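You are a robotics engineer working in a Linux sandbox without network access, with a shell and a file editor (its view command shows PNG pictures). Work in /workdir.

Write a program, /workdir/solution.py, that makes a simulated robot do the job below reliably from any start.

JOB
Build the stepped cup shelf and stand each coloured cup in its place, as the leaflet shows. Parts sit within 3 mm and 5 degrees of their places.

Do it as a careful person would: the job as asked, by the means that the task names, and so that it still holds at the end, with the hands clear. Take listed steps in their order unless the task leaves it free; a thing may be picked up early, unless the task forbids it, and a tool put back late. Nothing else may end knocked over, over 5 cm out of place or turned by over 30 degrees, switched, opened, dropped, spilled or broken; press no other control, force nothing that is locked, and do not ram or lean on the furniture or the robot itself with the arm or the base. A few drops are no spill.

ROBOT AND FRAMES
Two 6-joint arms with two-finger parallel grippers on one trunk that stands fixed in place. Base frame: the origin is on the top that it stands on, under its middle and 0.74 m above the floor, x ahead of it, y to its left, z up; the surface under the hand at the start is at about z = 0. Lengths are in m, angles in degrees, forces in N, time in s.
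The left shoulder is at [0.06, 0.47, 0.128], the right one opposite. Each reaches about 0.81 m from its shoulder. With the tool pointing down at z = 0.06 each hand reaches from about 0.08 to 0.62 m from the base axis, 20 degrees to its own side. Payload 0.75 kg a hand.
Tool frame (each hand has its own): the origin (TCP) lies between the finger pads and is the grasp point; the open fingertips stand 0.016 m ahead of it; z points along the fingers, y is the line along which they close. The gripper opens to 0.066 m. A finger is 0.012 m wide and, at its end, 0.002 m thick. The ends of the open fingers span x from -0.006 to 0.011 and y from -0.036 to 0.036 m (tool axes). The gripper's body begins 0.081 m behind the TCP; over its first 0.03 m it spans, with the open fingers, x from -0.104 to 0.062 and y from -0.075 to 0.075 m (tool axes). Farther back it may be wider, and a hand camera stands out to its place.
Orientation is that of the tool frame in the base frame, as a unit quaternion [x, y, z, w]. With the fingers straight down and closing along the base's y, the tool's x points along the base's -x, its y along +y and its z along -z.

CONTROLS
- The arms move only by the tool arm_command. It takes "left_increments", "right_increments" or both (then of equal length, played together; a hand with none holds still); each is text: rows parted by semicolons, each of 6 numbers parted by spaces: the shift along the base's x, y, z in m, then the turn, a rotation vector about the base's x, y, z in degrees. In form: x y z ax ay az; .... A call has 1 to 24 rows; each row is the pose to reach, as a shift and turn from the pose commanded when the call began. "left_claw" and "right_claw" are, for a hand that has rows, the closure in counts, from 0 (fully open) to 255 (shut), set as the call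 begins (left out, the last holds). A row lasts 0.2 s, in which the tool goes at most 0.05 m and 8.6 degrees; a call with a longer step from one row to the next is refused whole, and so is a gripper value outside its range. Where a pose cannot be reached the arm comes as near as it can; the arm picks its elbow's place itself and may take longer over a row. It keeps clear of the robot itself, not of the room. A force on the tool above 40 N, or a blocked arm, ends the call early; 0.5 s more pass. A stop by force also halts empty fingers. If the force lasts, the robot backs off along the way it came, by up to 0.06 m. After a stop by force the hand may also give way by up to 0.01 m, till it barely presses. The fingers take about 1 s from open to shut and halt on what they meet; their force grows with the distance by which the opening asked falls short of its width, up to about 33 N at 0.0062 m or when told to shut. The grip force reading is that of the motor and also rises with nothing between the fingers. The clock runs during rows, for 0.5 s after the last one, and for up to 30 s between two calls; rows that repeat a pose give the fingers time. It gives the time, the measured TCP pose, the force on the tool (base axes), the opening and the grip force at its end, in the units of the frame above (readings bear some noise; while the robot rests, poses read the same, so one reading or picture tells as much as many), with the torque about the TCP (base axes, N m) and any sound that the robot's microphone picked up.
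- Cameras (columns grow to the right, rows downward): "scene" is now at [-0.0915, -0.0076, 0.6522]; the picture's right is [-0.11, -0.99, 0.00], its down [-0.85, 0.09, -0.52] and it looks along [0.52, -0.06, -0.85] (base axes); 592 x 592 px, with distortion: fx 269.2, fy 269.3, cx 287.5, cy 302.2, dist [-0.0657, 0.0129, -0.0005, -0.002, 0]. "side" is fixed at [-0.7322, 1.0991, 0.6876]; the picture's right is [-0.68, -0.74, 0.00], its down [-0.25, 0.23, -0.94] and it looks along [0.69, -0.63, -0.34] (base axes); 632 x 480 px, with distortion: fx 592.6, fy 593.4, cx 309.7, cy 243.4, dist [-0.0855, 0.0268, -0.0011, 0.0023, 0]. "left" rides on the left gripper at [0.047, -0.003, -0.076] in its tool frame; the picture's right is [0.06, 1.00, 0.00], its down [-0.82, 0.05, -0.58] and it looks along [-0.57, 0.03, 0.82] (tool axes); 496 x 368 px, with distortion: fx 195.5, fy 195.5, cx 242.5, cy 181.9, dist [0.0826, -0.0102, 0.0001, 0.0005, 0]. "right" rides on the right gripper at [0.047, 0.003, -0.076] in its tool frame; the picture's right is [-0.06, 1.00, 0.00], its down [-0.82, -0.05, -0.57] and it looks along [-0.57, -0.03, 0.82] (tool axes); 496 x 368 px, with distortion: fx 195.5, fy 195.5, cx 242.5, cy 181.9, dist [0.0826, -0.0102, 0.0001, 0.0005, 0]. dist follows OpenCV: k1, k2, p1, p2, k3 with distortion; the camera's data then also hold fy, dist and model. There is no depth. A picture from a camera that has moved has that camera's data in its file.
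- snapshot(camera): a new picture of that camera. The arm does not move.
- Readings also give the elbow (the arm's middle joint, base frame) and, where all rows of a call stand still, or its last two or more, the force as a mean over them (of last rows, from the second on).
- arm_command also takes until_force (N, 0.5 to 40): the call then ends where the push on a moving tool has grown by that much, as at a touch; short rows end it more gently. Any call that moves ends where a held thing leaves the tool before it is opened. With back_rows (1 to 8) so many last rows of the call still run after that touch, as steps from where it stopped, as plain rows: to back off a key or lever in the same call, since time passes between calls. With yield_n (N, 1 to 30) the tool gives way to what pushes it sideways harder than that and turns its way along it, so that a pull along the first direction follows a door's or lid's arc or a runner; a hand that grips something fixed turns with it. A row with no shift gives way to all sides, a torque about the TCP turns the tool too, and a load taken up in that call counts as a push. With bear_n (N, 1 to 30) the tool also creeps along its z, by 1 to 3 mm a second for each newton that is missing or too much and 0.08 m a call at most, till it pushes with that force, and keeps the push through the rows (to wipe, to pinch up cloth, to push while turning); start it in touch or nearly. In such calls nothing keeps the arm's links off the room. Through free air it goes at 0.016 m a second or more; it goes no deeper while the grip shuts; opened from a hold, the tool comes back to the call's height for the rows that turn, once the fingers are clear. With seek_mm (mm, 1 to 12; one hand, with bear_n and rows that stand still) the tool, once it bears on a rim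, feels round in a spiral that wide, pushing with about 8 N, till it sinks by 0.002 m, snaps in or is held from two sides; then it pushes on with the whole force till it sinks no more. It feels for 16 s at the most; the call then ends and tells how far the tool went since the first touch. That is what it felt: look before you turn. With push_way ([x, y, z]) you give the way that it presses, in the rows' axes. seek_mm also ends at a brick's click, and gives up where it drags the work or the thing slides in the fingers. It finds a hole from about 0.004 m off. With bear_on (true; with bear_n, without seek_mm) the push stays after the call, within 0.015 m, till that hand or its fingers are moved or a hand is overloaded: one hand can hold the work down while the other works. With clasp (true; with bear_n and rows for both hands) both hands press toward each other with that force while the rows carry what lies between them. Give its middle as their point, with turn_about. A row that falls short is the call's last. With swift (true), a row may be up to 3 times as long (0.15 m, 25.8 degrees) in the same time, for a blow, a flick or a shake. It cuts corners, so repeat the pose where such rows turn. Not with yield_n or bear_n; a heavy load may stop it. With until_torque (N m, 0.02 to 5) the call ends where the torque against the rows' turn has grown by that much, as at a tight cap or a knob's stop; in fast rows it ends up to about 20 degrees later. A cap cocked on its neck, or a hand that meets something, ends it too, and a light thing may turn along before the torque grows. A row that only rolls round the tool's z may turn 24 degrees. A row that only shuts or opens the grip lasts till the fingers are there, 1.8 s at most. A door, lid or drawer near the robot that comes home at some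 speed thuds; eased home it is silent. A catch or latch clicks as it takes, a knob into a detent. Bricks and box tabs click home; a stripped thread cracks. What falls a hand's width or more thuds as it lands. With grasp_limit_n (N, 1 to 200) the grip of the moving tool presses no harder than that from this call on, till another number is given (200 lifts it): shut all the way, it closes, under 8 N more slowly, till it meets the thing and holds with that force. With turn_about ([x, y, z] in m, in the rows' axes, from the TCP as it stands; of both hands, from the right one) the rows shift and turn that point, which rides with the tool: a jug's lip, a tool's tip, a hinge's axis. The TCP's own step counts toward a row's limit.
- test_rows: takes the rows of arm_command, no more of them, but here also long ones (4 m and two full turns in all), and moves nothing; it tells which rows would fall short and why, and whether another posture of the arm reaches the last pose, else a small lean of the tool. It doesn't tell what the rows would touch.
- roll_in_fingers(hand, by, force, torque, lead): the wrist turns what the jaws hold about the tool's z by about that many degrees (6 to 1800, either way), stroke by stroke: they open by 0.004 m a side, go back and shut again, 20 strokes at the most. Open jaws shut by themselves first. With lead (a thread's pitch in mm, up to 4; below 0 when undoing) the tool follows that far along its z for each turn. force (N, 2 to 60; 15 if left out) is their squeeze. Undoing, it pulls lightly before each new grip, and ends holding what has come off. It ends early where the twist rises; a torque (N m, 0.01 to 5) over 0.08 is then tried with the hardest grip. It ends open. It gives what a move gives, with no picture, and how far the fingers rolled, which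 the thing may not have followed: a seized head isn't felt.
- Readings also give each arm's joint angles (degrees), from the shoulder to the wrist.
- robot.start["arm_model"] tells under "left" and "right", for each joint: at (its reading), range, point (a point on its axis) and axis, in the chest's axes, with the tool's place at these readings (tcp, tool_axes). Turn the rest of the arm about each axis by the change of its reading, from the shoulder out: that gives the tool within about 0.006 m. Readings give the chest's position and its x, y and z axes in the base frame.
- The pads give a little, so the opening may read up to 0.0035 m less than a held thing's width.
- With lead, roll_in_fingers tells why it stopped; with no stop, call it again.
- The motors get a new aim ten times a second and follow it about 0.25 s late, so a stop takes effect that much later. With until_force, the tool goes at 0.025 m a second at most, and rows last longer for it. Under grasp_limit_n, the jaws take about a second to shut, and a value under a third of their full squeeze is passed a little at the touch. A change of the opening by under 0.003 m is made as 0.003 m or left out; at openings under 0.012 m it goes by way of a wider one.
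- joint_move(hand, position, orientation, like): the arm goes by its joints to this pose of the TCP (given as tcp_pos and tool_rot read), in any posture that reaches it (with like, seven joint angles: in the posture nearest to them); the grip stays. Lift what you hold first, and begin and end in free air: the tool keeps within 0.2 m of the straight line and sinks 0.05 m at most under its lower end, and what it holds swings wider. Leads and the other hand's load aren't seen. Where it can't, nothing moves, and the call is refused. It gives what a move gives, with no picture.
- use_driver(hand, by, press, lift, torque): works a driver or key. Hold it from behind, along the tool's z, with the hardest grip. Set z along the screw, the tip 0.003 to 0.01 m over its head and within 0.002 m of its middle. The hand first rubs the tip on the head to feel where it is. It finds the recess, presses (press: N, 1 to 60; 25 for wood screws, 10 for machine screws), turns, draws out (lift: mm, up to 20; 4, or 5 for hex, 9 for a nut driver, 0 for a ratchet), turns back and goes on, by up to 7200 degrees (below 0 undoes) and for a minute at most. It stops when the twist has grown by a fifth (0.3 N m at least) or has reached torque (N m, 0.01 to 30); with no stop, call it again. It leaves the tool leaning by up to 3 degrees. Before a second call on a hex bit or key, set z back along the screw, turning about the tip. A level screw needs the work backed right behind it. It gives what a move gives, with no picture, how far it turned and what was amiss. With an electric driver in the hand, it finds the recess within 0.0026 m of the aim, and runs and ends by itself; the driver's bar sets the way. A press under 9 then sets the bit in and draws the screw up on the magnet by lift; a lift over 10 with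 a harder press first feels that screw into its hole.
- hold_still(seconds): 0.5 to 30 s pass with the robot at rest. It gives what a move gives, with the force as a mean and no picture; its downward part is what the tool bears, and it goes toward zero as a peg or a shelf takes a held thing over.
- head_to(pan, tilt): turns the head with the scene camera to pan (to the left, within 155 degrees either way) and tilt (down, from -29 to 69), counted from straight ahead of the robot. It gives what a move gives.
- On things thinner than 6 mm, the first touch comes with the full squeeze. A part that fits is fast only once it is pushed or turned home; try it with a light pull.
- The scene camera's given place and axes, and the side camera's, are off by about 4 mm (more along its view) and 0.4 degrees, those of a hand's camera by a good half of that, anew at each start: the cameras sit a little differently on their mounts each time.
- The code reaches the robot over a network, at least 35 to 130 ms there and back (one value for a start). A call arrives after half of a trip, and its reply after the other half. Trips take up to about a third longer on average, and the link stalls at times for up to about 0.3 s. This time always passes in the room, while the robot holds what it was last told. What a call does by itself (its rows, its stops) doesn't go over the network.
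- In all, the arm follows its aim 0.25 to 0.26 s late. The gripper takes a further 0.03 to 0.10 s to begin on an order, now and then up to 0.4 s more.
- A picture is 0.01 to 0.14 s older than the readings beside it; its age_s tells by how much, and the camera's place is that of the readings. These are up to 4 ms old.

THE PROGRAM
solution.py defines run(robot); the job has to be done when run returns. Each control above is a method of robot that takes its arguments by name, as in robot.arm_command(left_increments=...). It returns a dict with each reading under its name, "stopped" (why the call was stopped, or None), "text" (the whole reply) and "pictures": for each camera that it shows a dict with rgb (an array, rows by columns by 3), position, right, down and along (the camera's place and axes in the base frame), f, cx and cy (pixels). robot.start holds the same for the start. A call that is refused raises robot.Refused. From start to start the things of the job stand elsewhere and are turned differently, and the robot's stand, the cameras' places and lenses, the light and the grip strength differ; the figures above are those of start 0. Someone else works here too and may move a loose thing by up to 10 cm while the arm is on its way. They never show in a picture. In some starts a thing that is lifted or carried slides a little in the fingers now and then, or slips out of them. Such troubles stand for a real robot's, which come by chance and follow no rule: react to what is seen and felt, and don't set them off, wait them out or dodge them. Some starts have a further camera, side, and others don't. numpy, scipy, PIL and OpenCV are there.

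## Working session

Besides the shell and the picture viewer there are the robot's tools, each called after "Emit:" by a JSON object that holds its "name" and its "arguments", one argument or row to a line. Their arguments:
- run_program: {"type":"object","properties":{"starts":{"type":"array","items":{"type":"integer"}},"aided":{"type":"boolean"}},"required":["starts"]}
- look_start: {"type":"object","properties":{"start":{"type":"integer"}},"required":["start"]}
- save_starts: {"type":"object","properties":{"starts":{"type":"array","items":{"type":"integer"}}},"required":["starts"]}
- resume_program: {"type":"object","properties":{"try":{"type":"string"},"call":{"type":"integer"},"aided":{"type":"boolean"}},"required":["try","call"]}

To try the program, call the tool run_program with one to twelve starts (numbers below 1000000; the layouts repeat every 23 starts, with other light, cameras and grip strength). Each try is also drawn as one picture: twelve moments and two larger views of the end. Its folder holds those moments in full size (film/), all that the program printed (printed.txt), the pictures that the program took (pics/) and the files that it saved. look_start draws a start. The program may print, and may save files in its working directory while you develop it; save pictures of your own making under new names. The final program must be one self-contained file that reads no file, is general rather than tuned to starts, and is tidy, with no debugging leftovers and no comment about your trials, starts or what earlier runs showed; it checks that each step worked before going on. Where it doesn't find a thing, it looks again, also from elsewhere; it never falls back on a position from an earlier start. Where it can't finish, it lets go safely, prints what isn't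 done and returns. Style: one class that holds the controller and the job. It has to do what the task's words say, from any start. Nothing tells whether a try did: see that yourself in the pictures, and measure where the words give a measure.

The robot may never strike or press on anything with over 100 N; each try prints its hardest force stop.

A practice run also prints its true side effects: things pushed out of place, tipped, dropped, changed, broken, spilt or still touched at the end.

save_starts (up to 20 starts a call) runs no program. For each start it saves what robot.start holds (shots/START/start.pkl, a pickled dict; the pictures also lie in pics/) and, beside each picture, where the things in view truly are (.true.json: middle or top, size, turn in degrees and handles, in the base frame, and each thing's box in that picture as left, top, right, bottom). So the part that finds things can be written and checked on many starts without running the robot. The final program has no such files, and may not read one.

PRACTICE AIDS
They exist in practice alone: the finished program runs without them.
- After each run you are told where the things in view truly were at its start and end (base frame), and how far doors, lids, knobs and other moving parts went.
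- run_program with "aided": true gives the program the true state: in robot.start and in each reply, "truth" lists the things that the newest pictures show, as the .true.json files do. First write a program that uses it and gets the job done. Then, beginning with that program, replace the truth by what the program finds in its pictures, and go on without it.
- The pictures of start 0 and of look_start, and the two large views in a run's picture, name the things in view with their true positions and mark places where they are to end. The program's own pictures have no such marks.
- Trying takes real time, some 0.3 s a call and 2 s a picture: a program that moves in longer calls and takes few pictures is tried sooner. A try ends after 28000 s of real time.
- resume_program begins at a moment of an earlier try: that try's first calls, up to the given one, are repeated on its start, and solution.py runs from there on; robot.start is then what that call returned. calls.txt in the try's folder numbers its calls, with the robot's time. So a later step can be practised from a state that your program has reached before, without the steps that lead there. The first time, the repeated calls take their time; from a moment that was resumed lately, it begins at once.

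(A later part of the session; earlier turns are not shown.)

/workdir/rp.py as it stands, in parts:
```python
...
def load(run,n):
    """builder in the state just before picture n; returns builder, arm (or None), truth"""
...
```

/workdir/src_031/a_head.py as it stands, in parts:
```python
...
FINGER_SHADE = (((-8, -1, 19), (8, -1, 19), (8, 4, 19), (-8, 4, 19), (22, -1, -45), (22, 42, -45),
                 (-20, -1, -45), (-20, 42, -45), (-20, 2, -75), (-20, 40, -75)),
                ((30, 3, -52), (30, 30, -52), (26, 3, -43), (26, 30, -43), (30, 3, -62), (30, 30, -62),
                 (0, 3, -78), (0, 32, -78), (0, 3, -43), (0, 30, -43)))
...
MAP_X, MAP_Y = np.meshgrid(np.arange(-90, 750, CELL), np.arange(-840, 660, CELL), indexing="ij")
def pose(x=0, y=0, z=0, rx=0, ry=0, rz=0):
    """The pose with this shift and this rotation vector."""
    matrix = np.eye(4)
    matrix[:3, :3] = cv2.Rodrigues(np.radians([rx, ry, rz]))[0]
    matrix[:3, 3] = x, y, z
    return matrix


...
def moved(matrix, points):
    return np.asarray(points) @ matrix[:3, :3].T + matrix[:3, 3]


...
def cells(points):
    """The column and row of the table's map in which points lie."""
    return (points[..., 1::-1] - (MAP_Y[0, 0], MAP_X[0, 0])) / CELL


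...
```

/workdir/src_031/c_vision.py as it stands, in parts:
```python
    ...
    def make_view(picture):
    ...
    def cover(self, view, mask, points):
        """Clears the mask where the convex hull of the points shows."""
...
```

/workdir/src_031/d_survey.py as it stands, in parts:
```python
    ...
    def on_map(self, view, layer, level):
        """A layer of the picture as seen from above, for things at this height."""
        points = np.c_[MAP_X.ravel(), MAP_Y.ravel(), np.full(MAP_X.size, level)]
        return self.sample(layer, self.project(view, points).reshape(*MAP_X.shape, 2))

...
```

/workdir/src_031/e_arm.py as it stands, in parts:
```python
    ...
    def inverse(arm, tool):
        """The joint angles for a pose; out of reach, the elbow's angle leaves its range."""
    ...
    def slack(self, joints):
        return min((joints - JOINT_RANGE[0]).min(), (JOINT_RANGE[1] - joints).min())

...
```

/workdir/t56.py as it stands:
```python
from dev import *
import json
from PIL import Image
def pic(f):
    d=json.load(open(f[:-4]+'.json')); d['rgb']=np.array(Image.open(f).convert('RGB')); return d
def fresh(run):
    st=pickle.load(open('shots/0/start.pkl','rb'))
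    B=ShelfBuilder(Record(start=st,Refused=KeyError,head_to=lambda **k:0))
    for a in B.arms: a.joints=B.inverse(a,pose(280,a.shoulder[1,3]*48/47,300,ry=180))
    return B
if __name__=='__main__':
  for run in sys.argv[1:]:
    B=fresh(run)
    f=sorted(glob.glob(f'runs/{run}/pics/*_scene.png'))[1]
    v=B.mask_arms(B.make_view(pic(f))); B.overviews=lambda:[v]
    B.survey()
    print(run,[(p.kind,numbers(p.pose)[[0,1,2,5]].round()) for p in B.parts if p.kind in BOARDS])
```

View /workdir/v/m.png

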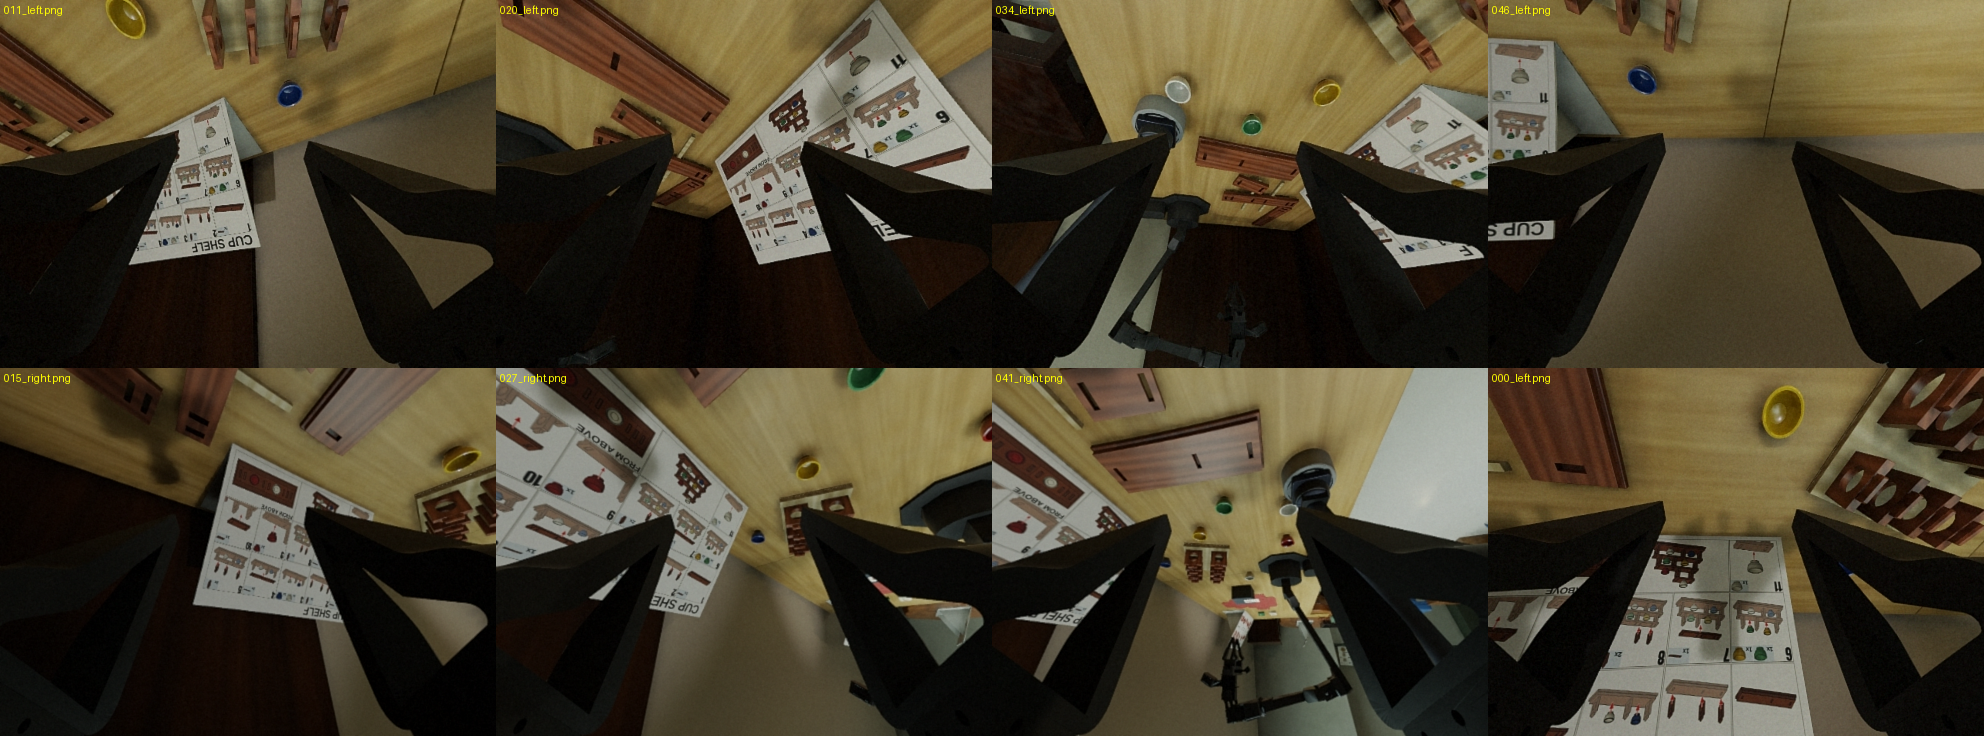

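```bash
cd /workdir && cat src/f_plan.py src/g_job.py src/z_run.py
```

```text
    # ------------------------------------------------------------------ planning

    @staticmethod
    def seat(step):
        """Where the step's part belongs, in the plinth's frame."""
        kind, x, tier = STEPS[step]
        return pose(x, 0, 12 + TIER * tier + (28 if kind == "upright" else -6 if kind in BOARDS else 15.3))

    @staticmethod
    def grasps(kind, shifts):
        """Poses of the tool in a part's frame, closing across its width, each with its lean and its shift."""
        height = 2 if kind in CUPS else 4.5 if kind in BOARDS else 8
        leans, rolls = range(-30 if kind in BOARDS else 0, 41, 10), (0, 180) if kind in ("long", "medium") else (0,)
        return [(lean, shift, pose(shift, 0, height, rz=roll) @ pose(ry=180 - lean) @ pose(-2.5, 0, -8))
                for lean, roll, shift in product(leans, rolls, shifts)]

    def best_turn(self, arm, kind, place, grasp, obstacles, near=None):
        """Of the turns that leave the part as it is, the one that suits the arm best, and its ease.

        Among turns that suit about as well, the one nearest to these joint angles is taken.
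        """
        turns = range(0, 360, 15) if kind in CUPS else (0,) if kind in ("long", "medium") else (0, 180)
        points, options, best = self.hand_points(OPENING), [], (-np.inf, -np.inf, 0)
        for turn in turns:
            joints = self.solve(arm, place @ pose(rz=turn) @ grasp)
            options.append((self.slack(joints) / 15, 0 if near is None else norm(joints - near) / 1500, turn))
        for slack, detour, turn in sorted(options, reverse=True):
            if min(slack, 1) - detour > best[0]:
                ease = self.ease(arm, place @ pose(rz=turn) @ grasp, points, obstacles)
                best = max(best, (ease - detour, ease, turn), key=lambda entry: entry[0])
        return best[1:]

    def plan(self, part, start, goal, others, shifts=(0,)):
        """The best way to carry a part between two poses among the other parts, or None.

        A hand that leans far sees little of what lies under it, and a grasp that has failed is avoided.
        """
        obstacles, plans = self.obstacles(others), []
        for arm, (lean, shift, grasp) in product(self.arms, self.grasps(part.kind, shifts)):
            taking, turn = self.best_turn(arm, part.kind, start, grasp, obstacles)
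            putting = taking > 0 and self.best_turn(arm, part.kind, goal, grasp, obstacles)[0]
            cost = np.exp(-3 * taking) + np.exp(-3 * putting) + 0.003 * abs(lean - 10) + 0.012 * max(lean - 15, 0)
            cost += abs(shift) / 200 + 0.12 * part.failures.count((arm.name, lean))
            if putting > 0:
                plans.append(Record(arm=arm, part=part, grasp=grasp, turn=turn, lean=lean, cost=cost))
        return min(plans, key=lambda plan: plan.cost, default=None)

    def plan_later(self, part, start):
        """The way to carry a part to its seat when its turn has come and the shelf has grown."""
        shelf = [Record(kind=STEPS[step][0], pose=self.site @ self.seat(step)) for step in range(part.step)]
        others = [other for other in self.without(part) if other.state == "fixed"
                  or other.state != "built" and (other.step or len(STEPS) - 4) > part.step]
        plinth = Record(kind="plinth", pose=self.site)
        return self.plan(part, start, self.site @ self.seat(part.step), [plinth, *shelf, *others])

    def plan_aside(self, part, reserved, limit):
        """The way to a bare spot, clear of the reserved plinth poses, from which building in costs under the limit."""
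        free = cv2.dilate(np.uint8(self.bare | self.clutter), np.ones((7, 7))) & ~self.clutter
        for other in self.without(part) + [Record(kind="plinth", pose=place) for place in reserved]:
            for piece in self.shapes[other.kind].pieces:
                cv2.fillConvexPoly(free, cv2.convexHull(cells(moved(other.pose, piece)).round().astype(np.int32)), 0)
        room = cv2.distanceTransform(np.pad(free, 1), cv2.DIST_L2, 5)[1:-1, 1:-1] * CELL
        half = BOARDS[part.kind][0] / 2 - 20 if part.kind in BOARDS else 0
        spots = grid(range(-20, 460, 20), range(-560, 440, 20), range(0, 360, 15) if half else (0,))
        along = np.c_[np.cos(np.radians(spots[:, 2])), np.sin(np.radians(spots[:, 2]))]
        axis = spots[:, None, :2] + along[:, None] * np.linspace(-half, half, 9)[:, None]
        margin = self.sample(room, cells(axis)).min(1)
        cost = norm(spots[:, :2] - part.pose[:2, 3], axis=1) + 5 * np.maximum(65 - margin, 0)
        cost += 0.5 * norm(spots[:, :2] - self.site[:2, 3], axis=1) + 30 * (1 - along @ part.pose[:2, 0]) * (half > 0)
        cost[margin < (46 if half else 42)] = np.inf
        cost[norm(np.abs(spots[:, :2]) - self.arms[0].shoulder[:2, 3], axis=1) < 250] = np.inf
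        best = None
        for _ in range(30):
            if np.isinf(cost.min()):
                break
            x, y, turn = spots[cost.argmin()]
            cost[(norm(spots[:, :2] - (x, y), axis=1) < 45) & (along @ along[cost.argmin()] > 0.7)] = np.inf
            spot = pose(x, y, self.shapes[part.kind].height / 2, rz=turn)
            later = self.plan_later(part, spot)
            shifts = {0, half // 2, -half // 2}
            plan = later and later.cost < limit and self.plan(part, part.pose, spot, self.without(part), shifts)
            if plan and (best is None or plan.cost + later.cost < best[0]):
                best = plan.cost + later.cost, plan, spot
            if plan and later.cost < (0.4 if part.kind in CUPS else 0.3):
                break
        return best and best[1:]

    def plan_slide(self):
        """The plinth's ways to where both arms reach, the best first: its poses, and the loose parts in the way."""
        start, others, ways = self.plinth.pose, self.without(self.plinth), []
        obstacles = [self.obstacles([other]) for other in others]
        footprint = grid(np.linspace(-155, 155, 13), np.linspace(-52, 52, 5), (-4, 10))

        def gaps(points):
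            return np.array([self.gaps(points, each)[:len(self.shapes[other.kind].solids)].min()
                             for other, each in zip(others, obstacles)])

        wanted = np.minimum(gaps(moved(start, footprint)) - 2, 14)
        paces = [powers for powers in product((1, 2.5, 7), repeat=3) if 1 in powers]
        for x, side, powers in product(SITE_X, (1, -1), paces):
            way = np.array([x, SITE_Y + 10 * side, 90 * side]) - (*start[:2, 3], heading(start))
            way[2] = (way[2] + 180) % 360 - 180
            curve = way * np.linspace(0, 1, 100)[:, None] ** powers
            length = np.cumsum(norm(np.diff(curve, axis=0, prepend=0) * (1, 1, 2.5), axis=1))
            stops = curve[np.searchsorted(length, np.linspace(0, 1, 13) * length[-1])]
            path = [pose(dx, dy) @ start @ pose(rz=turn) for dx, dy, turn in stops]
            points = np.vstack([moved(place, footprint) for place in path])
            lack = wanted - gaps(points)
            touched = self.sample(np.uint8(self.clutter), cells(points)[None])
            cost = norm(way[:2]) / 150 + abs(way[2]) / 60 + 0.3 * touched.sum() + 0.16 * np.log(max(powers))
            met = [(other, short) for other, short in zip(others, lack) if short > 0]
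            cost += sum((1 if other.kind in CUPS else 2.5) if other.state == "loose" else 1 + short
                        for other, short in met)
            ways.append((cost, path, [other for other, _ in met if other.state == "loose"]))
        return [way[1:] for way in sorted(ways, key=lambda way: way[0])]

    def plan_stroke(self, path):
        """The arm and the pinch on one of the plinth's ends with which it follows the path farthest, and how far."""
        obstacles, points, strokes = self.obstacles(self.without(self.plinth)), self.hand_points(20), []
        for arm, end, roll, lean in product(self.arms, (1, -1), (90, -90), (0, 15, -15)):
            pinch = pose(143.25 * end, 0, 5.5, rz=roll) @ pose(ry=180 - lean) @ pose(-3, 0, -16)
            eases, before = [], self.solve(arm, path[0] @ pinch)
            for place in path:
                ease, joints = self.ease(arm, place @ pinch, points, obstacles), self.solve(arm, place @ pinch)
                if ease < 0.15 or np.abs(joints - before).max() > 60:
                    break
                eases, before = eases + [ease], joints
            pull, aside, _ = moved(inv(path[0]) @ path[-1], (143 * end, 0, 0)) - (143 * end, 0, 0)
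            merit = 0.7 * (pull * end > 0) + min(abs(aside) / 20, 3) - abs(lean) / 15
            if len(eases) > 1:
                strokes.append((len(eases) + min(eases) + merit, arm, pinch, len(eases)))
        return strokes and max(strokes, key=lambda stroke: stroke[0])[1:]

    # ------------------------------------------------------------------ handling parts

    def find(self, group, rests, *views):
        """Looks for parts that are not where they were: in the pictures at hand, then from one place after another."""
        if not any(self.locate(view, group, rests) for view in chain(views, self.overviews())):
            raise RuntimeError(f"the {group[0].kind} part is nowhere to be seen")

    def find_part(self, part, *views):
        if part.state == "racked":
            group, place = self.those("racked"), inv(part.pose) @ self.rack.pose
            self.find(group, [pose(z=8) @ inv(self.rack.pose) @ each.pose for each in group], *views)
            self.rack.pose = part.pose @ place
        else:
            rest = pose(z=6, ry=90) if part.kind == "upright" else pose(z=self.shapes[part.kind].height / 2)
            self.find([part], [rest], *views)

    def inspect(self, arm, part):
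        """Measures a part from close by, and returns by how much it has shifted and turned."""
        def tried(kind, place, doubt):
            return self.measure(view, Record(kind=kind, pose=place), doubt, [part])

        def best_along(kind, place):
            fits = [tried(kind, place @ pose(x), (4, 4, 4, 3, 3, 2)) for x in range(-110, 111, 10)]
            return max(fits, key=lambda fit: fit.score)

        before, view = part.pose, self.look(arm, part if part.state == "loose" else None)
        doubt = ((2, 2, 1, 2, 2, 2) if part.state == "racked" else (8, 8, 5, 4, 4, 3) if part.kind in BOARDS
                 else (8, 8, 3, 1, 1, 0))
        result = tried(part.kind, part.pose, doubt)
        for offset in ring(14, 0, 6):
            if result.match < 0.4:
                other = tried(part.kind, pose(*offset) @ part.pose, (7, 7, *doubt[2:]))
                result = other if other.match > max(result.match + 0.08, 0.3) else result
        if part.kind in BOARDS and result.match > 0.25:
            # The long edges and some of the slots also match if the board lies far along from there, or is another.
            other = best_along(part.kind, result.places[0])
            result = other if other.score > 1.05 * result.score else result
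            for twin in (twin for twin in self.those("loose") if {twin.kind, part.kind} == {"long", "medium"}):
                other = best_along(twin.kind, result.places[0])
                if other.score > 1.08 * result.score and other.match > 0.35:
                    part.pose, twin.pose = twin.pose, other.places[0]
                    raise RuntimeError("the long and the medium board have been taken for each other")
        if result.match < 0.25:
            self.find_part(part, view)
            raise RuntimeError(f"the {part.kind} part has moved")
        part.pose = result.places[0]
        change = numbers(inv(before) @ part.pose)
        return norm(change[:3]), norm(change[3:])

    def pick(self, plan):
        """Comes down over the part till a look shows it where the fingers are aimed, then grips and lifts it."""
        arm, part, grasp, close = plan.arm, plan.part, plan.grasp, False
        part.pose = part.pose @ pose(rz=plan.turn)
        self.travel(arm, part.pose @ pose(z=HOVER) @ grasp)
        for _ in range(6):
            shift, turn = self.inspect(arm, part)
            ease = self.ease(arm, part.pose @ grasp, self.hand_points(OPENING), self.obstacles(self.without(part)))
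            if turn > 20 or shift > 40 or ease < TIGHT:
                raise RuntimeError(f"the {part.kind} part lies otherwise than planned")
            if close and shift < 3 and turn < 3:
                break
            rise, close = pose(z=14 * close) @ self.tool(arm), shift < 10 and turn < 5
            if close:
                self.settle(arm, part.pose @ pose(z=36) @ grasp, 1.3)
            else:
                self.follow(arm, [rise, part.pose @ pose(z=HOVER) @ grasp])
        else:
            raise RuntimeError(f"the {part.kind} part is not seen clearly")
        self.follow(arm, [part.pose @ grasp], 12)
        if self.miss(arm, part.pose @ grasp)[1] > 4.5:
            raise RuntimeError(f"a finger came down on something beside the {part.kind} part")
        self.claw(arm, 0, CUP_GRIP if part.kind in CUPS else 200)
        if abs(arm.width - (39 if part.kind in CUPS else 57)) > 4:
            raise RuntimeError(f"the fingers have missed the {part.kind} part")
        arm.taken = self.tool(arm)
        slid = numbers(inv(arm.taken) @ part.pose @ grasp)
        arm.held, arm.grip, part.state = part, pose(slid[0], 0, slid[2], ry=slid[4]) @ inv(grasp), "held"
        part.origin = arm.taken @ arm.grip
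        self.follow(arm, [pose(z=HOVER) @ arm.taken], 12)

    def release(self, arm):
        """Opens the hand and lifts it clear."""
        if arm.held:
            arm.held.state, arm.held = "loose", None
        self.claw(arm, OPENING)
        self.follow(arm, [pose(z=HOVER) @ self.tool(arm)], 12)

    def take_back(self, arm):
        """Lets go of the held part where it was taken, with the hand turned as it was then."""
        tool = pose(*(arm.held.origin - arm.taken @ arm.grip)[:3, 3]) @ arm.taken
        self.travel(arm, pose(z=HOVER) @ tool)
        self.follow(arm, [pose(z=3) @ tool], 6)
        arm.held.pose = arm.held.origin
        self.release(arm)

    def put(self, arm):
        """Sets the held part down on the spot that the arm is bound for or, if there is none, in its seat."""
        part, spot, obstacles = arm.held, arm.spot, self.obstacles(self.without(arm.held))
        joined = part.kind not in CUPS if spot is None else part.kind == "upright" and abs(spot[2, 2]) > 0.9

        def goal():
            return self.plinth.pose @ self.seat(part.step) if spot is None else spot

        def tool(lift, x=0, y=0, spin=0):
            return pose(z=lift) @ goal() @ pose(x, y, rz=spin + turn) @ inv(arm.grip)

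        def feasible(*place):
            return self.ease(arm, tool(*place), self.hand_points(OPENING), obstacles, (0,)) > TIGHT

        def look_from(*place):
            self.follow(arm, [tool(*place)])
            seen = self.look(arm).shelf_seen
            if arm.width < 30:
                raise RuntimeError(f"the {part.kind} part has slipped out")
            if spot is not part.origin and not feasible(0):
                arm.spot = part.origin
                raise RuntimeError(f"the {part.kind} part has turned too far in the fingers")
            return seen

        def take_aim():
            seen = look_from(42)
            if spot is not None:
                return
            if part.kind in BOARDS:
                # A board hides what lies under it, so the hand looks from both sides of the shelf.
                seen += sum(look_from(42, 0, y) for y in (75, -75) if feasible(42, 0, y))
            if not seen:
                self.lose_shelf()
            if part.kind in BOARDS:
                self.follow(arm, [tool(28)])
            else:
                look_from(20 if joined else 9)

        def height():
            return self.miss(arm, tool(0))[1]

        _, turn = self.best_turn(arm, part.kind, goal(), inv(arm.grip), obstacles, arm.joints)
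        self.travel(arm, tool(46))
        for offer in OFFERS:
            take_aim()
            if not joined:
                # On the table the fingertips would catch as they open if the hand came too low.
                lift, aside, depth = (1.5, 0.6, 1.3) if spot is None else (3, 2, 2.3)
                self.settle(arm, tool(lift), aside, depth)
                return self.let_go(arm)
            # The first push is a light one, so that a tenon that misses its slot does no harm.
            self.settle(arm, tool(15.5, *offer), 0.8)
            self.follow(arm, [tool(3, *offer)], 4)
            if height() < 9:
                self.follow(arm, [tool(-2.5, *offer)], 4)
            if height() < 4:
                return self.let_go(arm)
            self.doubt_shelf(0.4)
        arm.spot = part.origin
        raise RuntimeError(f"the {part.kind} part does not go home")

    def let_go(self, arm):
        """Releases a part that has been set down; in its seat it counts as built in if it is seen to sit there."""
        part = arm.held
        self.release(arm)
        if arm.spot is not None:
            return
        doubt = (2, 2, 2, 1, 1, 0) if part.kind in CUPS else (2, 2, 3, 2, 2, 2)
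        for shift in ((0, 0, 0), (0, 40, 25), (0, -80, 0)):
            if any(shift):
                self.follow(arm, [pose(*self.plinth.pose[:3, :3] @ shift) @ self.tool(arm)])
            result = self.refit(self.look(arm, part), [part], doubt)
            if result.match > 0.25:
                break
        else:
            return self.find_part(part)
        part.pose, seat = result.places[0], self.plinth.pose @ self.seat(part.step)
        error, tilt = (part.pose - seat)[:3, 3], norm(part.pose[:2, 2])
        part.seatings += 1
        allowed = min(1.1 + 0.3 * part.seatings, 2.3) if part.kind in CUPS else 4
        if norm(error[:2]) < allowed and -6 < error[2] < 5 - tilt * self.shapes[part.kind].radius and tilt < 0.07:
            part.pose, part.state = seat, "built"

    def carry(self, plan, spot=None):
        plan.arm.spot, plan.arm.setbacks = spot, 0
        plan.part.failures.append((plan.arm.name, plan.lean))
        self.pick(plan)
        self.put(plan.arm)
        plan.part.failures.pop()

    def put_aside(self, part, reserved, limit=np.inf):
        """Moves a part to a better spot on the table, and tells whether there was one."""
        found = self.plan_aside(part, reserved, limit)
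        if found:
            self.carry(*found)
        return bool(found)

    def choose(self, step):
        """The way to do a step, with whichever of the like parts is easy to get at; failing that, room is made."""
        kind, seat, best = STEPS[step][0], self.plinth.pose @ self.seat(step), None
        choice = [part for part in self.those("loose", "racked") if part.kind == kind]
        choice = [part for part in choice if norm((part.pose - seat)[:3, 3]) < 40] or choice
        choice.sort(key=lambda part: (part.state != "loose", len(part.failures) // 2, part.step != step,
                                      norm((part.pose - self.plinth.pose)[:2, 3])))
        for plan in filter(None, (self.plan(part, part.pose, seat, self.without(part)) for part in choice)):
            best = min(best or plan, plan, key=lambda plan: plan.cost)
            if plan.cost < 0.6:
                break
        if best:
            for part in choice:
                part.step = best.part.step if part.step == step else part.step
            best.part.step = step
            return best
        apart = sorted(((norm((part.pose - choice[0].pose)[:2, 3]), part) for part in self.those("loose")
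                        if part.kind != "upright"), key=lambda entry: entry[0])
        if not any(self.put_aside(part, [self.site]) for distance, part in apart[:3] if distance < 170):
            raise RuntimeError(f"neither hand gets at the {kind} part")

    def build_in(self, step):
        """Tells whether the step is done; if it is not, carries its part to the seat."""
        if any(part.step == step for part in self.those("built")):
            return True
        plan = self.choose(step)
        if not plan:
            return False
        kind, seat = plan.part.kind, self.plinth.pose @ self.seat(step)
        if kind in BOARDS:
            # With the hand still empty, a look from where the board is to go tells how the arm errs there.
            _, turn = self.best_turn(plan.arm, kind, seat, plan.grasp, self.obstacles(self.parts))
            self.travel(plan.arm, seat @ pose(z=35, rz=turn) @ plan.grasp)
            self.look(plan.arm, self.plinth)
        self.carry(plan)
        return False

    # ------------------------------------------------------------------ the plinth

    def hover_over_shelf(self, arm, distance, lean, roll):
        toward = (self.plinth.pose - arm.shoulder)[:2, 3]
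        top = max(part.pose[2, 3] for part in self.those("built"))
        tool = pose(*self.plinth.pose[:2, 3], 0.7 * top, rz=np.degrees(np.arctan2(toward[1], toward[0])))
        tool = tool @ pose(ry=180 - lean - max(norm(toward) - 600, 0) / 12) @ pose(rz=roll)
        tool = tool @ pose(*-arm.mount[:3, 3] - distance * SIGHT)
        self.travel(arm, self.frames(arm, self.raised(arm, tool, 0) + arm.offsets[:6])[-1], 205)

    def calibrate(self, arm):
        """Looks at the plinth from several sides, which tells how far the arm's readings are off."""
        for viewpoint in VIEWPOINTS:
            self.hover_over_shelf(arm, *viewpoint)
            view = self.look(arm, self.plinth)
        if self.measure(view, self.plinth, (1, 1, 1, 0.3, 0.3, 0.3)).places[0][:2, 0] @ self.plinth.pose[:2, 0] < 0:
            self.plinth.pose = self.plinth.pose @ pose(rz=180)
        return True

    def find_shelf(self):
        """Finds the shelf anew after it has shifted: near where it was, or else anywhere."""
        arm = min(self.arms, key=lambda arm: (bool(arm.held), norm((self.tool(arm) - self.plinth.pose)[:2, 3])))
        self.doubt_shelf(5)
        self.hover_over_shelf(arm, *VIEWPOINTS[0])
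        if not self.register(arm, self.hand_view(arm)):
            shelf, before = sorted(self.those("built"), key=lambda part: part.pose[2, 3]), self.plinth.pose
            rests = [pose(z=12) @ inv(before) @ part.pose for part in shelf]
            self.find(shelf, rests)
            base = upright_at(self.plinth.pose, 0) @ pose(rz=180 * (self.plinth.pose[:2, 0] @ before[:2, 0] < 0))
            for part, rest in zip(shelf, rests):
                part.pose = base @ rest
            self.hover_over_shelf(arm, *VIEWPOINTS[0])
            self.look(arm, self.plinth)
        self.shelf_lost, self.shelf_sure = False, True

    def slide_plinth(self):
        """Tells whether both arms reach the plinth; if not, clears a part out of its way or pulls at one end."""
        (x, y), side = self.plinth.pose[:2, 3], self.plinth.pose[1, 0]
        if SITE_X[0] - 20 < x < SITE_X[-1] + 25 and abs(y - SITE_Y - 10 * side) < 28 and abs(side) > 0.975:
            self.site = self.plinth.pose
            return True
        for path, in_the_way in self.plan_slide():
            self.site = path[-1]
            if in_the_way and self.put_aside(in_the_way[0], path):
                return False
            stroke = not in_the_way and self.plan_stroke(path)
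            if stroke:
                self.drag(path, *stroke)
                return False
        raise RuntimeError("the plinth cannot be moved within reach of both hands")

    def drag(self, path, arm, pinch, count):
        """Pinches the plinth between its end and the end slot, and draws it along the path."""
        self.travel(arm, pose(z=35) @ self.plinth.pose @ pinch)
        self.look(arm, self.plinth)
        self.claw(arm, 19.5)
        self.settle(arm, pose(z=13) @ self.plinth.pose @ pinch, 0.9)
        self.follow(arm, [self.plinth.pose @ pinch], 6)
        if self.miss(arm, self.plinth.pose @ pinch)[1] > 3.5:
            raise RuntimeError("the finger has missed the plinth's slot")
        self.claw(arm, 0)
        self.shelf_lost = True
        self.follow(arm, [place @ pinch for place in path[1:count]], 10)
        self.follow(arm, [self.tool(arm)])
        self.plinth.pose = upright_at(self.tool(arm) @ inv(pinch), 12)
        self.claw(arm, 17)
        self.recover()

    def make_room(self):
        """Moves a part that the grown shelf would keep the hands from; tells whether there is none."""
        self.site = self.plinth.pose
        for part in (part for part in self.those("loose") if part.kind != "upright"):
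            plan = self.plan_later(part, part.pose)
            cost = plan.cost if plan else np.inf
            if cost > (0.5 if part.kind in CUPS else 0.4) and self.put_aside(part, [self.site], cost - 0.12):
                return False
        return True

    # ------------------------------------------------------------------ the job

    def recover(self):
        """Gets the hands clear, finds what has been lost, and puts down what is still held."""
        for arm in self.arms:
            part = arm.held
            if part and arm.width < 30:
                fallen = norm((part.pose - part.origin)[:2, 3]) > 25
                self.release(arm)
                part.pose = part.origin
                if fallen:
                    self.find_part(part)
            elif not self.parked(arm):
                if not part and arm.width > 30:
                    self.claw(arm, OPENING)
                self.follow(arm, [pose(z=40) @ self.tool(arm)], 8)
                if not part:
                    self.claw(arm, OPENING)
        if self.shelf_lost:
            self.find_shelf()
        for arm in self.arms:
            if arm.held:
                arm.setbacks += 1
                if arm.setbacks > 2:
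                    if arm.spot is not None:
                        self.clutter |= np.hypot(MAP_X - arm.spot[0, 3], MAP_Y - arm.spot[1, 3]) < 10
                    arm.spot = arm.held.origin
                if arm.spot is arm.held.origin and (arm.held.kind != "upright" or arm.setbacks > 4):
                    self.take_back(arm)
                else:
                    self.put(arm)

    def persist(self, attempt, *arguments, tries=12):
        """Repeats an attempt till it tells that it is done, and recovers from whatever goes wrong in it."""
        for _ in range(tries):
            try:
                self.shelf_sure = False
                if self.trouble:
                    self.recover()
                self.trouble = None
                if attempt(*arguments):
                    return
            except self.mishaps as error:
                self.trouble = error
        raise RuntimeError(self.trouble or "it takes too many tries")

    def assign(self):
        """Gives each cup and board its step; of the white cups the one nearer the shelf goes first."""
        for part in sorted(self.those("loose"), key=lambda part: norm(part.pose[:2, 3] - (SITE_X[1], SITE_Y))):
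            taken = [other.step for other in self.parts]
            part.step = next(step for step, (kind, _, _) in enumerate(STEPS) if kind == part.kind and step not in taken)

    def build(self):
        self.survey()
        self.assign()
        for arm in self.arms[::-1]:
            self.persist(self.calibrate, arm)
        self.persist(self.slide_plinth, tries=24)
        for step, (kind, _, _) in enumerate(STEPS):
            if step == 0 or kind in ("long", "medium"):
                with suppress(RuntimeError):
                    self.persist(self.make_room, tries=8)
            self.persist(self.build_in, step)

    def work(self):
        """Does as much of the job as can be done, takes the hands clear, and tells what is left."""
        try:
            self.build()
        except self.mishaps as error:
            print(f"Cannot go on: {error}.")
        for arm in self.arms * 3:
            with suppress(*self.mishaps):
                if arm.held:
                    self.take_back(arm)
                self.park(arm)
        done = [part.step for part in self.those("built")]
        left = [f"{step + 1} ({kind})" for step, (kind, _, _) in enumerate(STEPS) if step not in done]
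        print(f"Steps not done: {', '.join(left)}" if left else "The shelf is built, with the cups in their places.")


def run(robot):
    ShelfBuilder(robot).work()
```

```bash
cd /workdir && cat t57.py dev.py ed.py mk.py; ls shots | tr '\n' ' '; python3 - <<'E'
import json,glob
for s in sorted(glob.glob('shots/*'),key=lambda s:int(s.split('/')[1])):
    f=glob.glob(s+'/pics/*scene.true.json')
    if not f: continue
    d=json.load(open(f[0]))
    print(s, str(d)[:300]); break
E
```

```text
# own kind versus the other kind, in the head picture
from t56 import *
def best(B,v,kind,place,ign,xs,doubt):
    return max((B.measure(v,Record(kind=kind,pose=place@pose(x)),doubt,ign) for x in xs),key=lambda r:r.score)
runs=sorted(glob.glob('runs/02[5-8]*'))[int(sys.argv[1])::2]
for d in runs:
    run=d[5:]; B=fresh(run)
    f=sorted(glob.glob(f'runs/{run}/pics/*_scene.png'))[1]
    v=B.mask_arms(B.make_view(pic(f))); B.overviews=lambda:[v]
    try: B.survey()
    except RuntimeError as e: print(run,e); continue
    two=[p for p in B.parts if p.kind in('long','medium')]
    o=run
    for p in two:
        r={k:best(B,v,k,p.pose,[p],(-22,0,22),(5,5,6,4,4,3)) for k in('long','medium')}
        o+=f' | {p.kind}: '+' '.join('%s s%.0f m%.2f'%(k[0],x.score,x.match) for k,x in r.items())
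    print(o,flush=True)
import glob,pickle,sys,time,os
src=''.join(open(f).read() for f in sorted(glob.glob('/workdir/src/[a-y]_*.py')))
if open('/workdir/core.py').read()!=src: open(f'/workdir/core{os.getpid()}','w').write(src); os.replace(f'/workdir/core{os.getpid()}','/workdir/core.py')
from core import *
np.set_printoptions(precision=2,suppress=True,linewidth=200)
from tr import truth
def survey(s):
    run=glob.glob(f'runs/01[12]_start{s}')[0]; st,log=pickle.load(open(run+'/log.pkl','rb'))
    return st,[r for n,k,r,c in log if n=='snapshot']
def read(r,h):
    T=pose(*np.array(r[h+'_tcp_pos'])*1000); T[:3,:3]=Rotation.from_quat(r[h+'_tool_rot']).as_matrix(); return T
def draw(v,f,s=2,gamma=0.7):
    im=cv2.resize((255*(v.image/255.)**gamma).astype(np.uint8),None,fx=s,fy=s,interpolation=cv2.INTER_CUBIC)
    for e in ([] if f is None else [x.edge for x in f] if isinstance(f,list) else [f.edge]):
      for p,g in zip(e.pixels,e.votes/e.weight):
        cv2.circle(im,tuple(((p+0.5)*s*4-2).round().astype(int)),4,(0,255,0) if g>0.25 else (0,120,255),-1,cv2.LINE_AA,2)
    return im[:,:,::-1].copy()
def sheet(I,cols,f):
    I=I+[0*I[0]]*(-len(I)%cols); cv2.imwrite(f,np.vstack([np.hstack(I[i:i+cols]) for i in range(0,len(I),cols)]))
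def sub(f,a,b,c=1):
    s=open('/workdir/src/'+f).read(); assert a in s,(f,a); open('/workdir/src/'+f,'w').write(s.replace(a,b) if c==0 else s.replace(a,b,c))
def swap(f,start,end,new):
    s=open('/workdir/src/'+f).read(); i=s.index(start); j=len(s) if end is None else s.index(end,i+1); open('/workdir/src/'+f,'w').write(s[:i]+new+s[j:])
import sys,glob,base64,zlib,re
import dev
src=open('core.py').read()
if sys.argv[1:2]==['final']:
    src+=open('src/z_run.py').read()
else:
    res='None'
    if len(sys.argv)>2:
        d=glob.glob(f'runs/{sys.argv[1]}*')[0]; n=int(sys.argv[2])
        res=repr((n,base64.b64encode(zlib.compress(open(f'{d}/s{n:04d}.pkl','rb').read())).decode()))
    src+=open('src/z_dbg.py').read()+f'\nRESUME = {res}\n'
open('solution.py','w').write(src)
0 1 10 11 12 13 14 15 16 17 18 19 2 20 21 22 23 24 25 26 27 28 29 3 30 31 32 33 34 35 36 37 38 39 4 5 6 7 8 9 shots/0 {'time_s': 0.0, 'things': [{'name': 'shelf plinth', 'centre': [0.257, -0.046, 0.012], 'size': [0.31, 0.104, 0.024], 'yaw': 2.0, 'tilt': 0, 'foot_top_z': [0.0, 0.024], 'box': [260, 268, 314, 377]}, {'name': 'shelf upright', 'centre': [0.423, 0.333, 0.044], 'size': [0.012, 0.058, 0.078], 'yaw': -93.0,
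```

```bash
cd /workdir && export OMP_NUM_THREADS=1 OPENBLAS_NUM_THREADS=1 && cat > t70.py <<'E'
from t56 import *
pts=[]
for s in range(40):
    seen={}
    for f in glob.glob(f'shots/{s}/pics/*.true.json'):
        for t in json.load(open(f))['things']:
            seen[(t['name'],tuple(t.get('centre',t.get('top',[0,0,0]))))]=1
    for (n,c) in seen:
        if 'cup' in n or 'shelf' in n: pts.append((s,n,*c))
cups=np.array([p[2:4] for p in pts if 'cup' in p[1] and 'leaf' not in p[1]])*1000
oth=np.array([p[2:4] for p in pts if 'shelf' in p[1]])*1000
print(set(p[1] for p in pts))
print(cups.min(0),cups.max(0),oth.min(0),oth.max(0))
print(cups[np.argsort(-cups[:,1])[:12]]); print(cups[np.argsort(cups[:,1])[:12]])
np.savez('things.npz',cups=cups,oth=oth)
E
python3 t70.py
```

```text
{'shelf plinth', 'shelf upright', 'glazed cup', 'medium shelf board', 'long shelf board'}
[  -6. -184.] [651. 553.] [ 158. -650.] [525. 450.]
[[211. 553.]
 [329. 544.]
 [371. 529.]
 [338. 500.]
 [338. 500.]
 [242. 464.]
 [242. 464.]
 [340. 460.]
 [340. 460.]
 [390. 452.]
 [390. 452.]
 [446. 448.]]
[[ 382. -184.]
 [ 382. -184.]
 [ 145. -157.]
 [ 145. -157.]
 [ 230. -134.]
 [ 230. -134.]
 [ 456. -104.]
 [ 456. -104.]
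 [ 461.  -72.]
 [ 461.  -72.]
 [ 458.  -58.]
 [ 225.  -52.]]
```

```bash
cd /workdir && export OMP_NUM_THREADS=1 OPENBLAS_NUM_THREADS=1 && cat > t71.py <<'E'
from t56 import *
B=fresh(''); st=B.robot.start
def cov(arm,x,y,lean,z=310):
    T=pose(x,y,z,rz=np.degrees(np.arctan2(y-arm.shoulder[1,3],x-60)))@pose(ry=180-lean)
    j=B.inverse(arm,T)
    v=B.make_view(st['pictures'][arm.name]); v.eye=T@arm.mount
    for piece,side in product(FINGER_SHADE,(1,-1)):
        B.cover(v,v.free,moved(T,np.add(piece,(0,33,0))*(1,side,1)))
    m=B.on_map(v,v.free,15)>0
    P=np.stack([MAP_X,MAP_Y,0*MAP_X],2)-v.eye[:3,3]
    m&=(norm(P,axis=2)<560)&(P@v.eye[:3,2]>50)
    return cv2.erode(np.uint8(m),np.ones((15,15)))>0,B.slack(j)
def show(L,name):
    tot=0
    for (x,a,lean) in L:
        for arm in B.arms:
            m,s=cov(arm,x,a*np.sign(arm.shoulder[1,3]),lean); tot=tot+m.astype(int)
        print(x,a,lean,'slack',round(s))
    im=cv2.applyColorMap(np.uint8(np.minimum(tot,4)*60),cv2.COLORMAP_VIRIDIS)
    d=np.load('things.npz')
    for p in d['cups']: cv2.circle(im,tuple(cells(p).round().astype(int)),1,(0,0,255),-1)
    for p in d['oth']: cv2.circle(im,tuple(cells(p).round().astype(int)),1,(255,255,255),-1)
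    for p in ((0,0),(60,470),(60,-470)): cv2.circle(im,tuple(cells(np.array(p)).round().astype(int)),30 if p[0] else 17,(0,0,0),1)
    return im[::-1,::-1]
I=[show([(330,300,25),(300,100,25),(100,250,25),(380,450,25)],'old'),
   show([(280,480,0),(260,240,0),(60,190,0),(420,440,15),(350,150,10)],'a'),
   show([(280,480,0),(260,240,0),(80,170,0),(420,440,10),(360,160,10)],'a')]
cv2.imwrite('v/m.png',np.hstack(I))
E
python3 t71.py
```

```text
330 300 25 slack 45
300 100 25 slack 41
100 250 25 slack 39
380 450 25 slack 45
280 480 0 slack 16
260 240 0 slack 17
60 190 0 slack 17
420 440 15 slack 34
350 150 10 slack 24
280 480 0 slack 16
260 240 0 slack 17
80 170 0 slack 17
420 440 10 slack 28
360 160 10 slack 24
```

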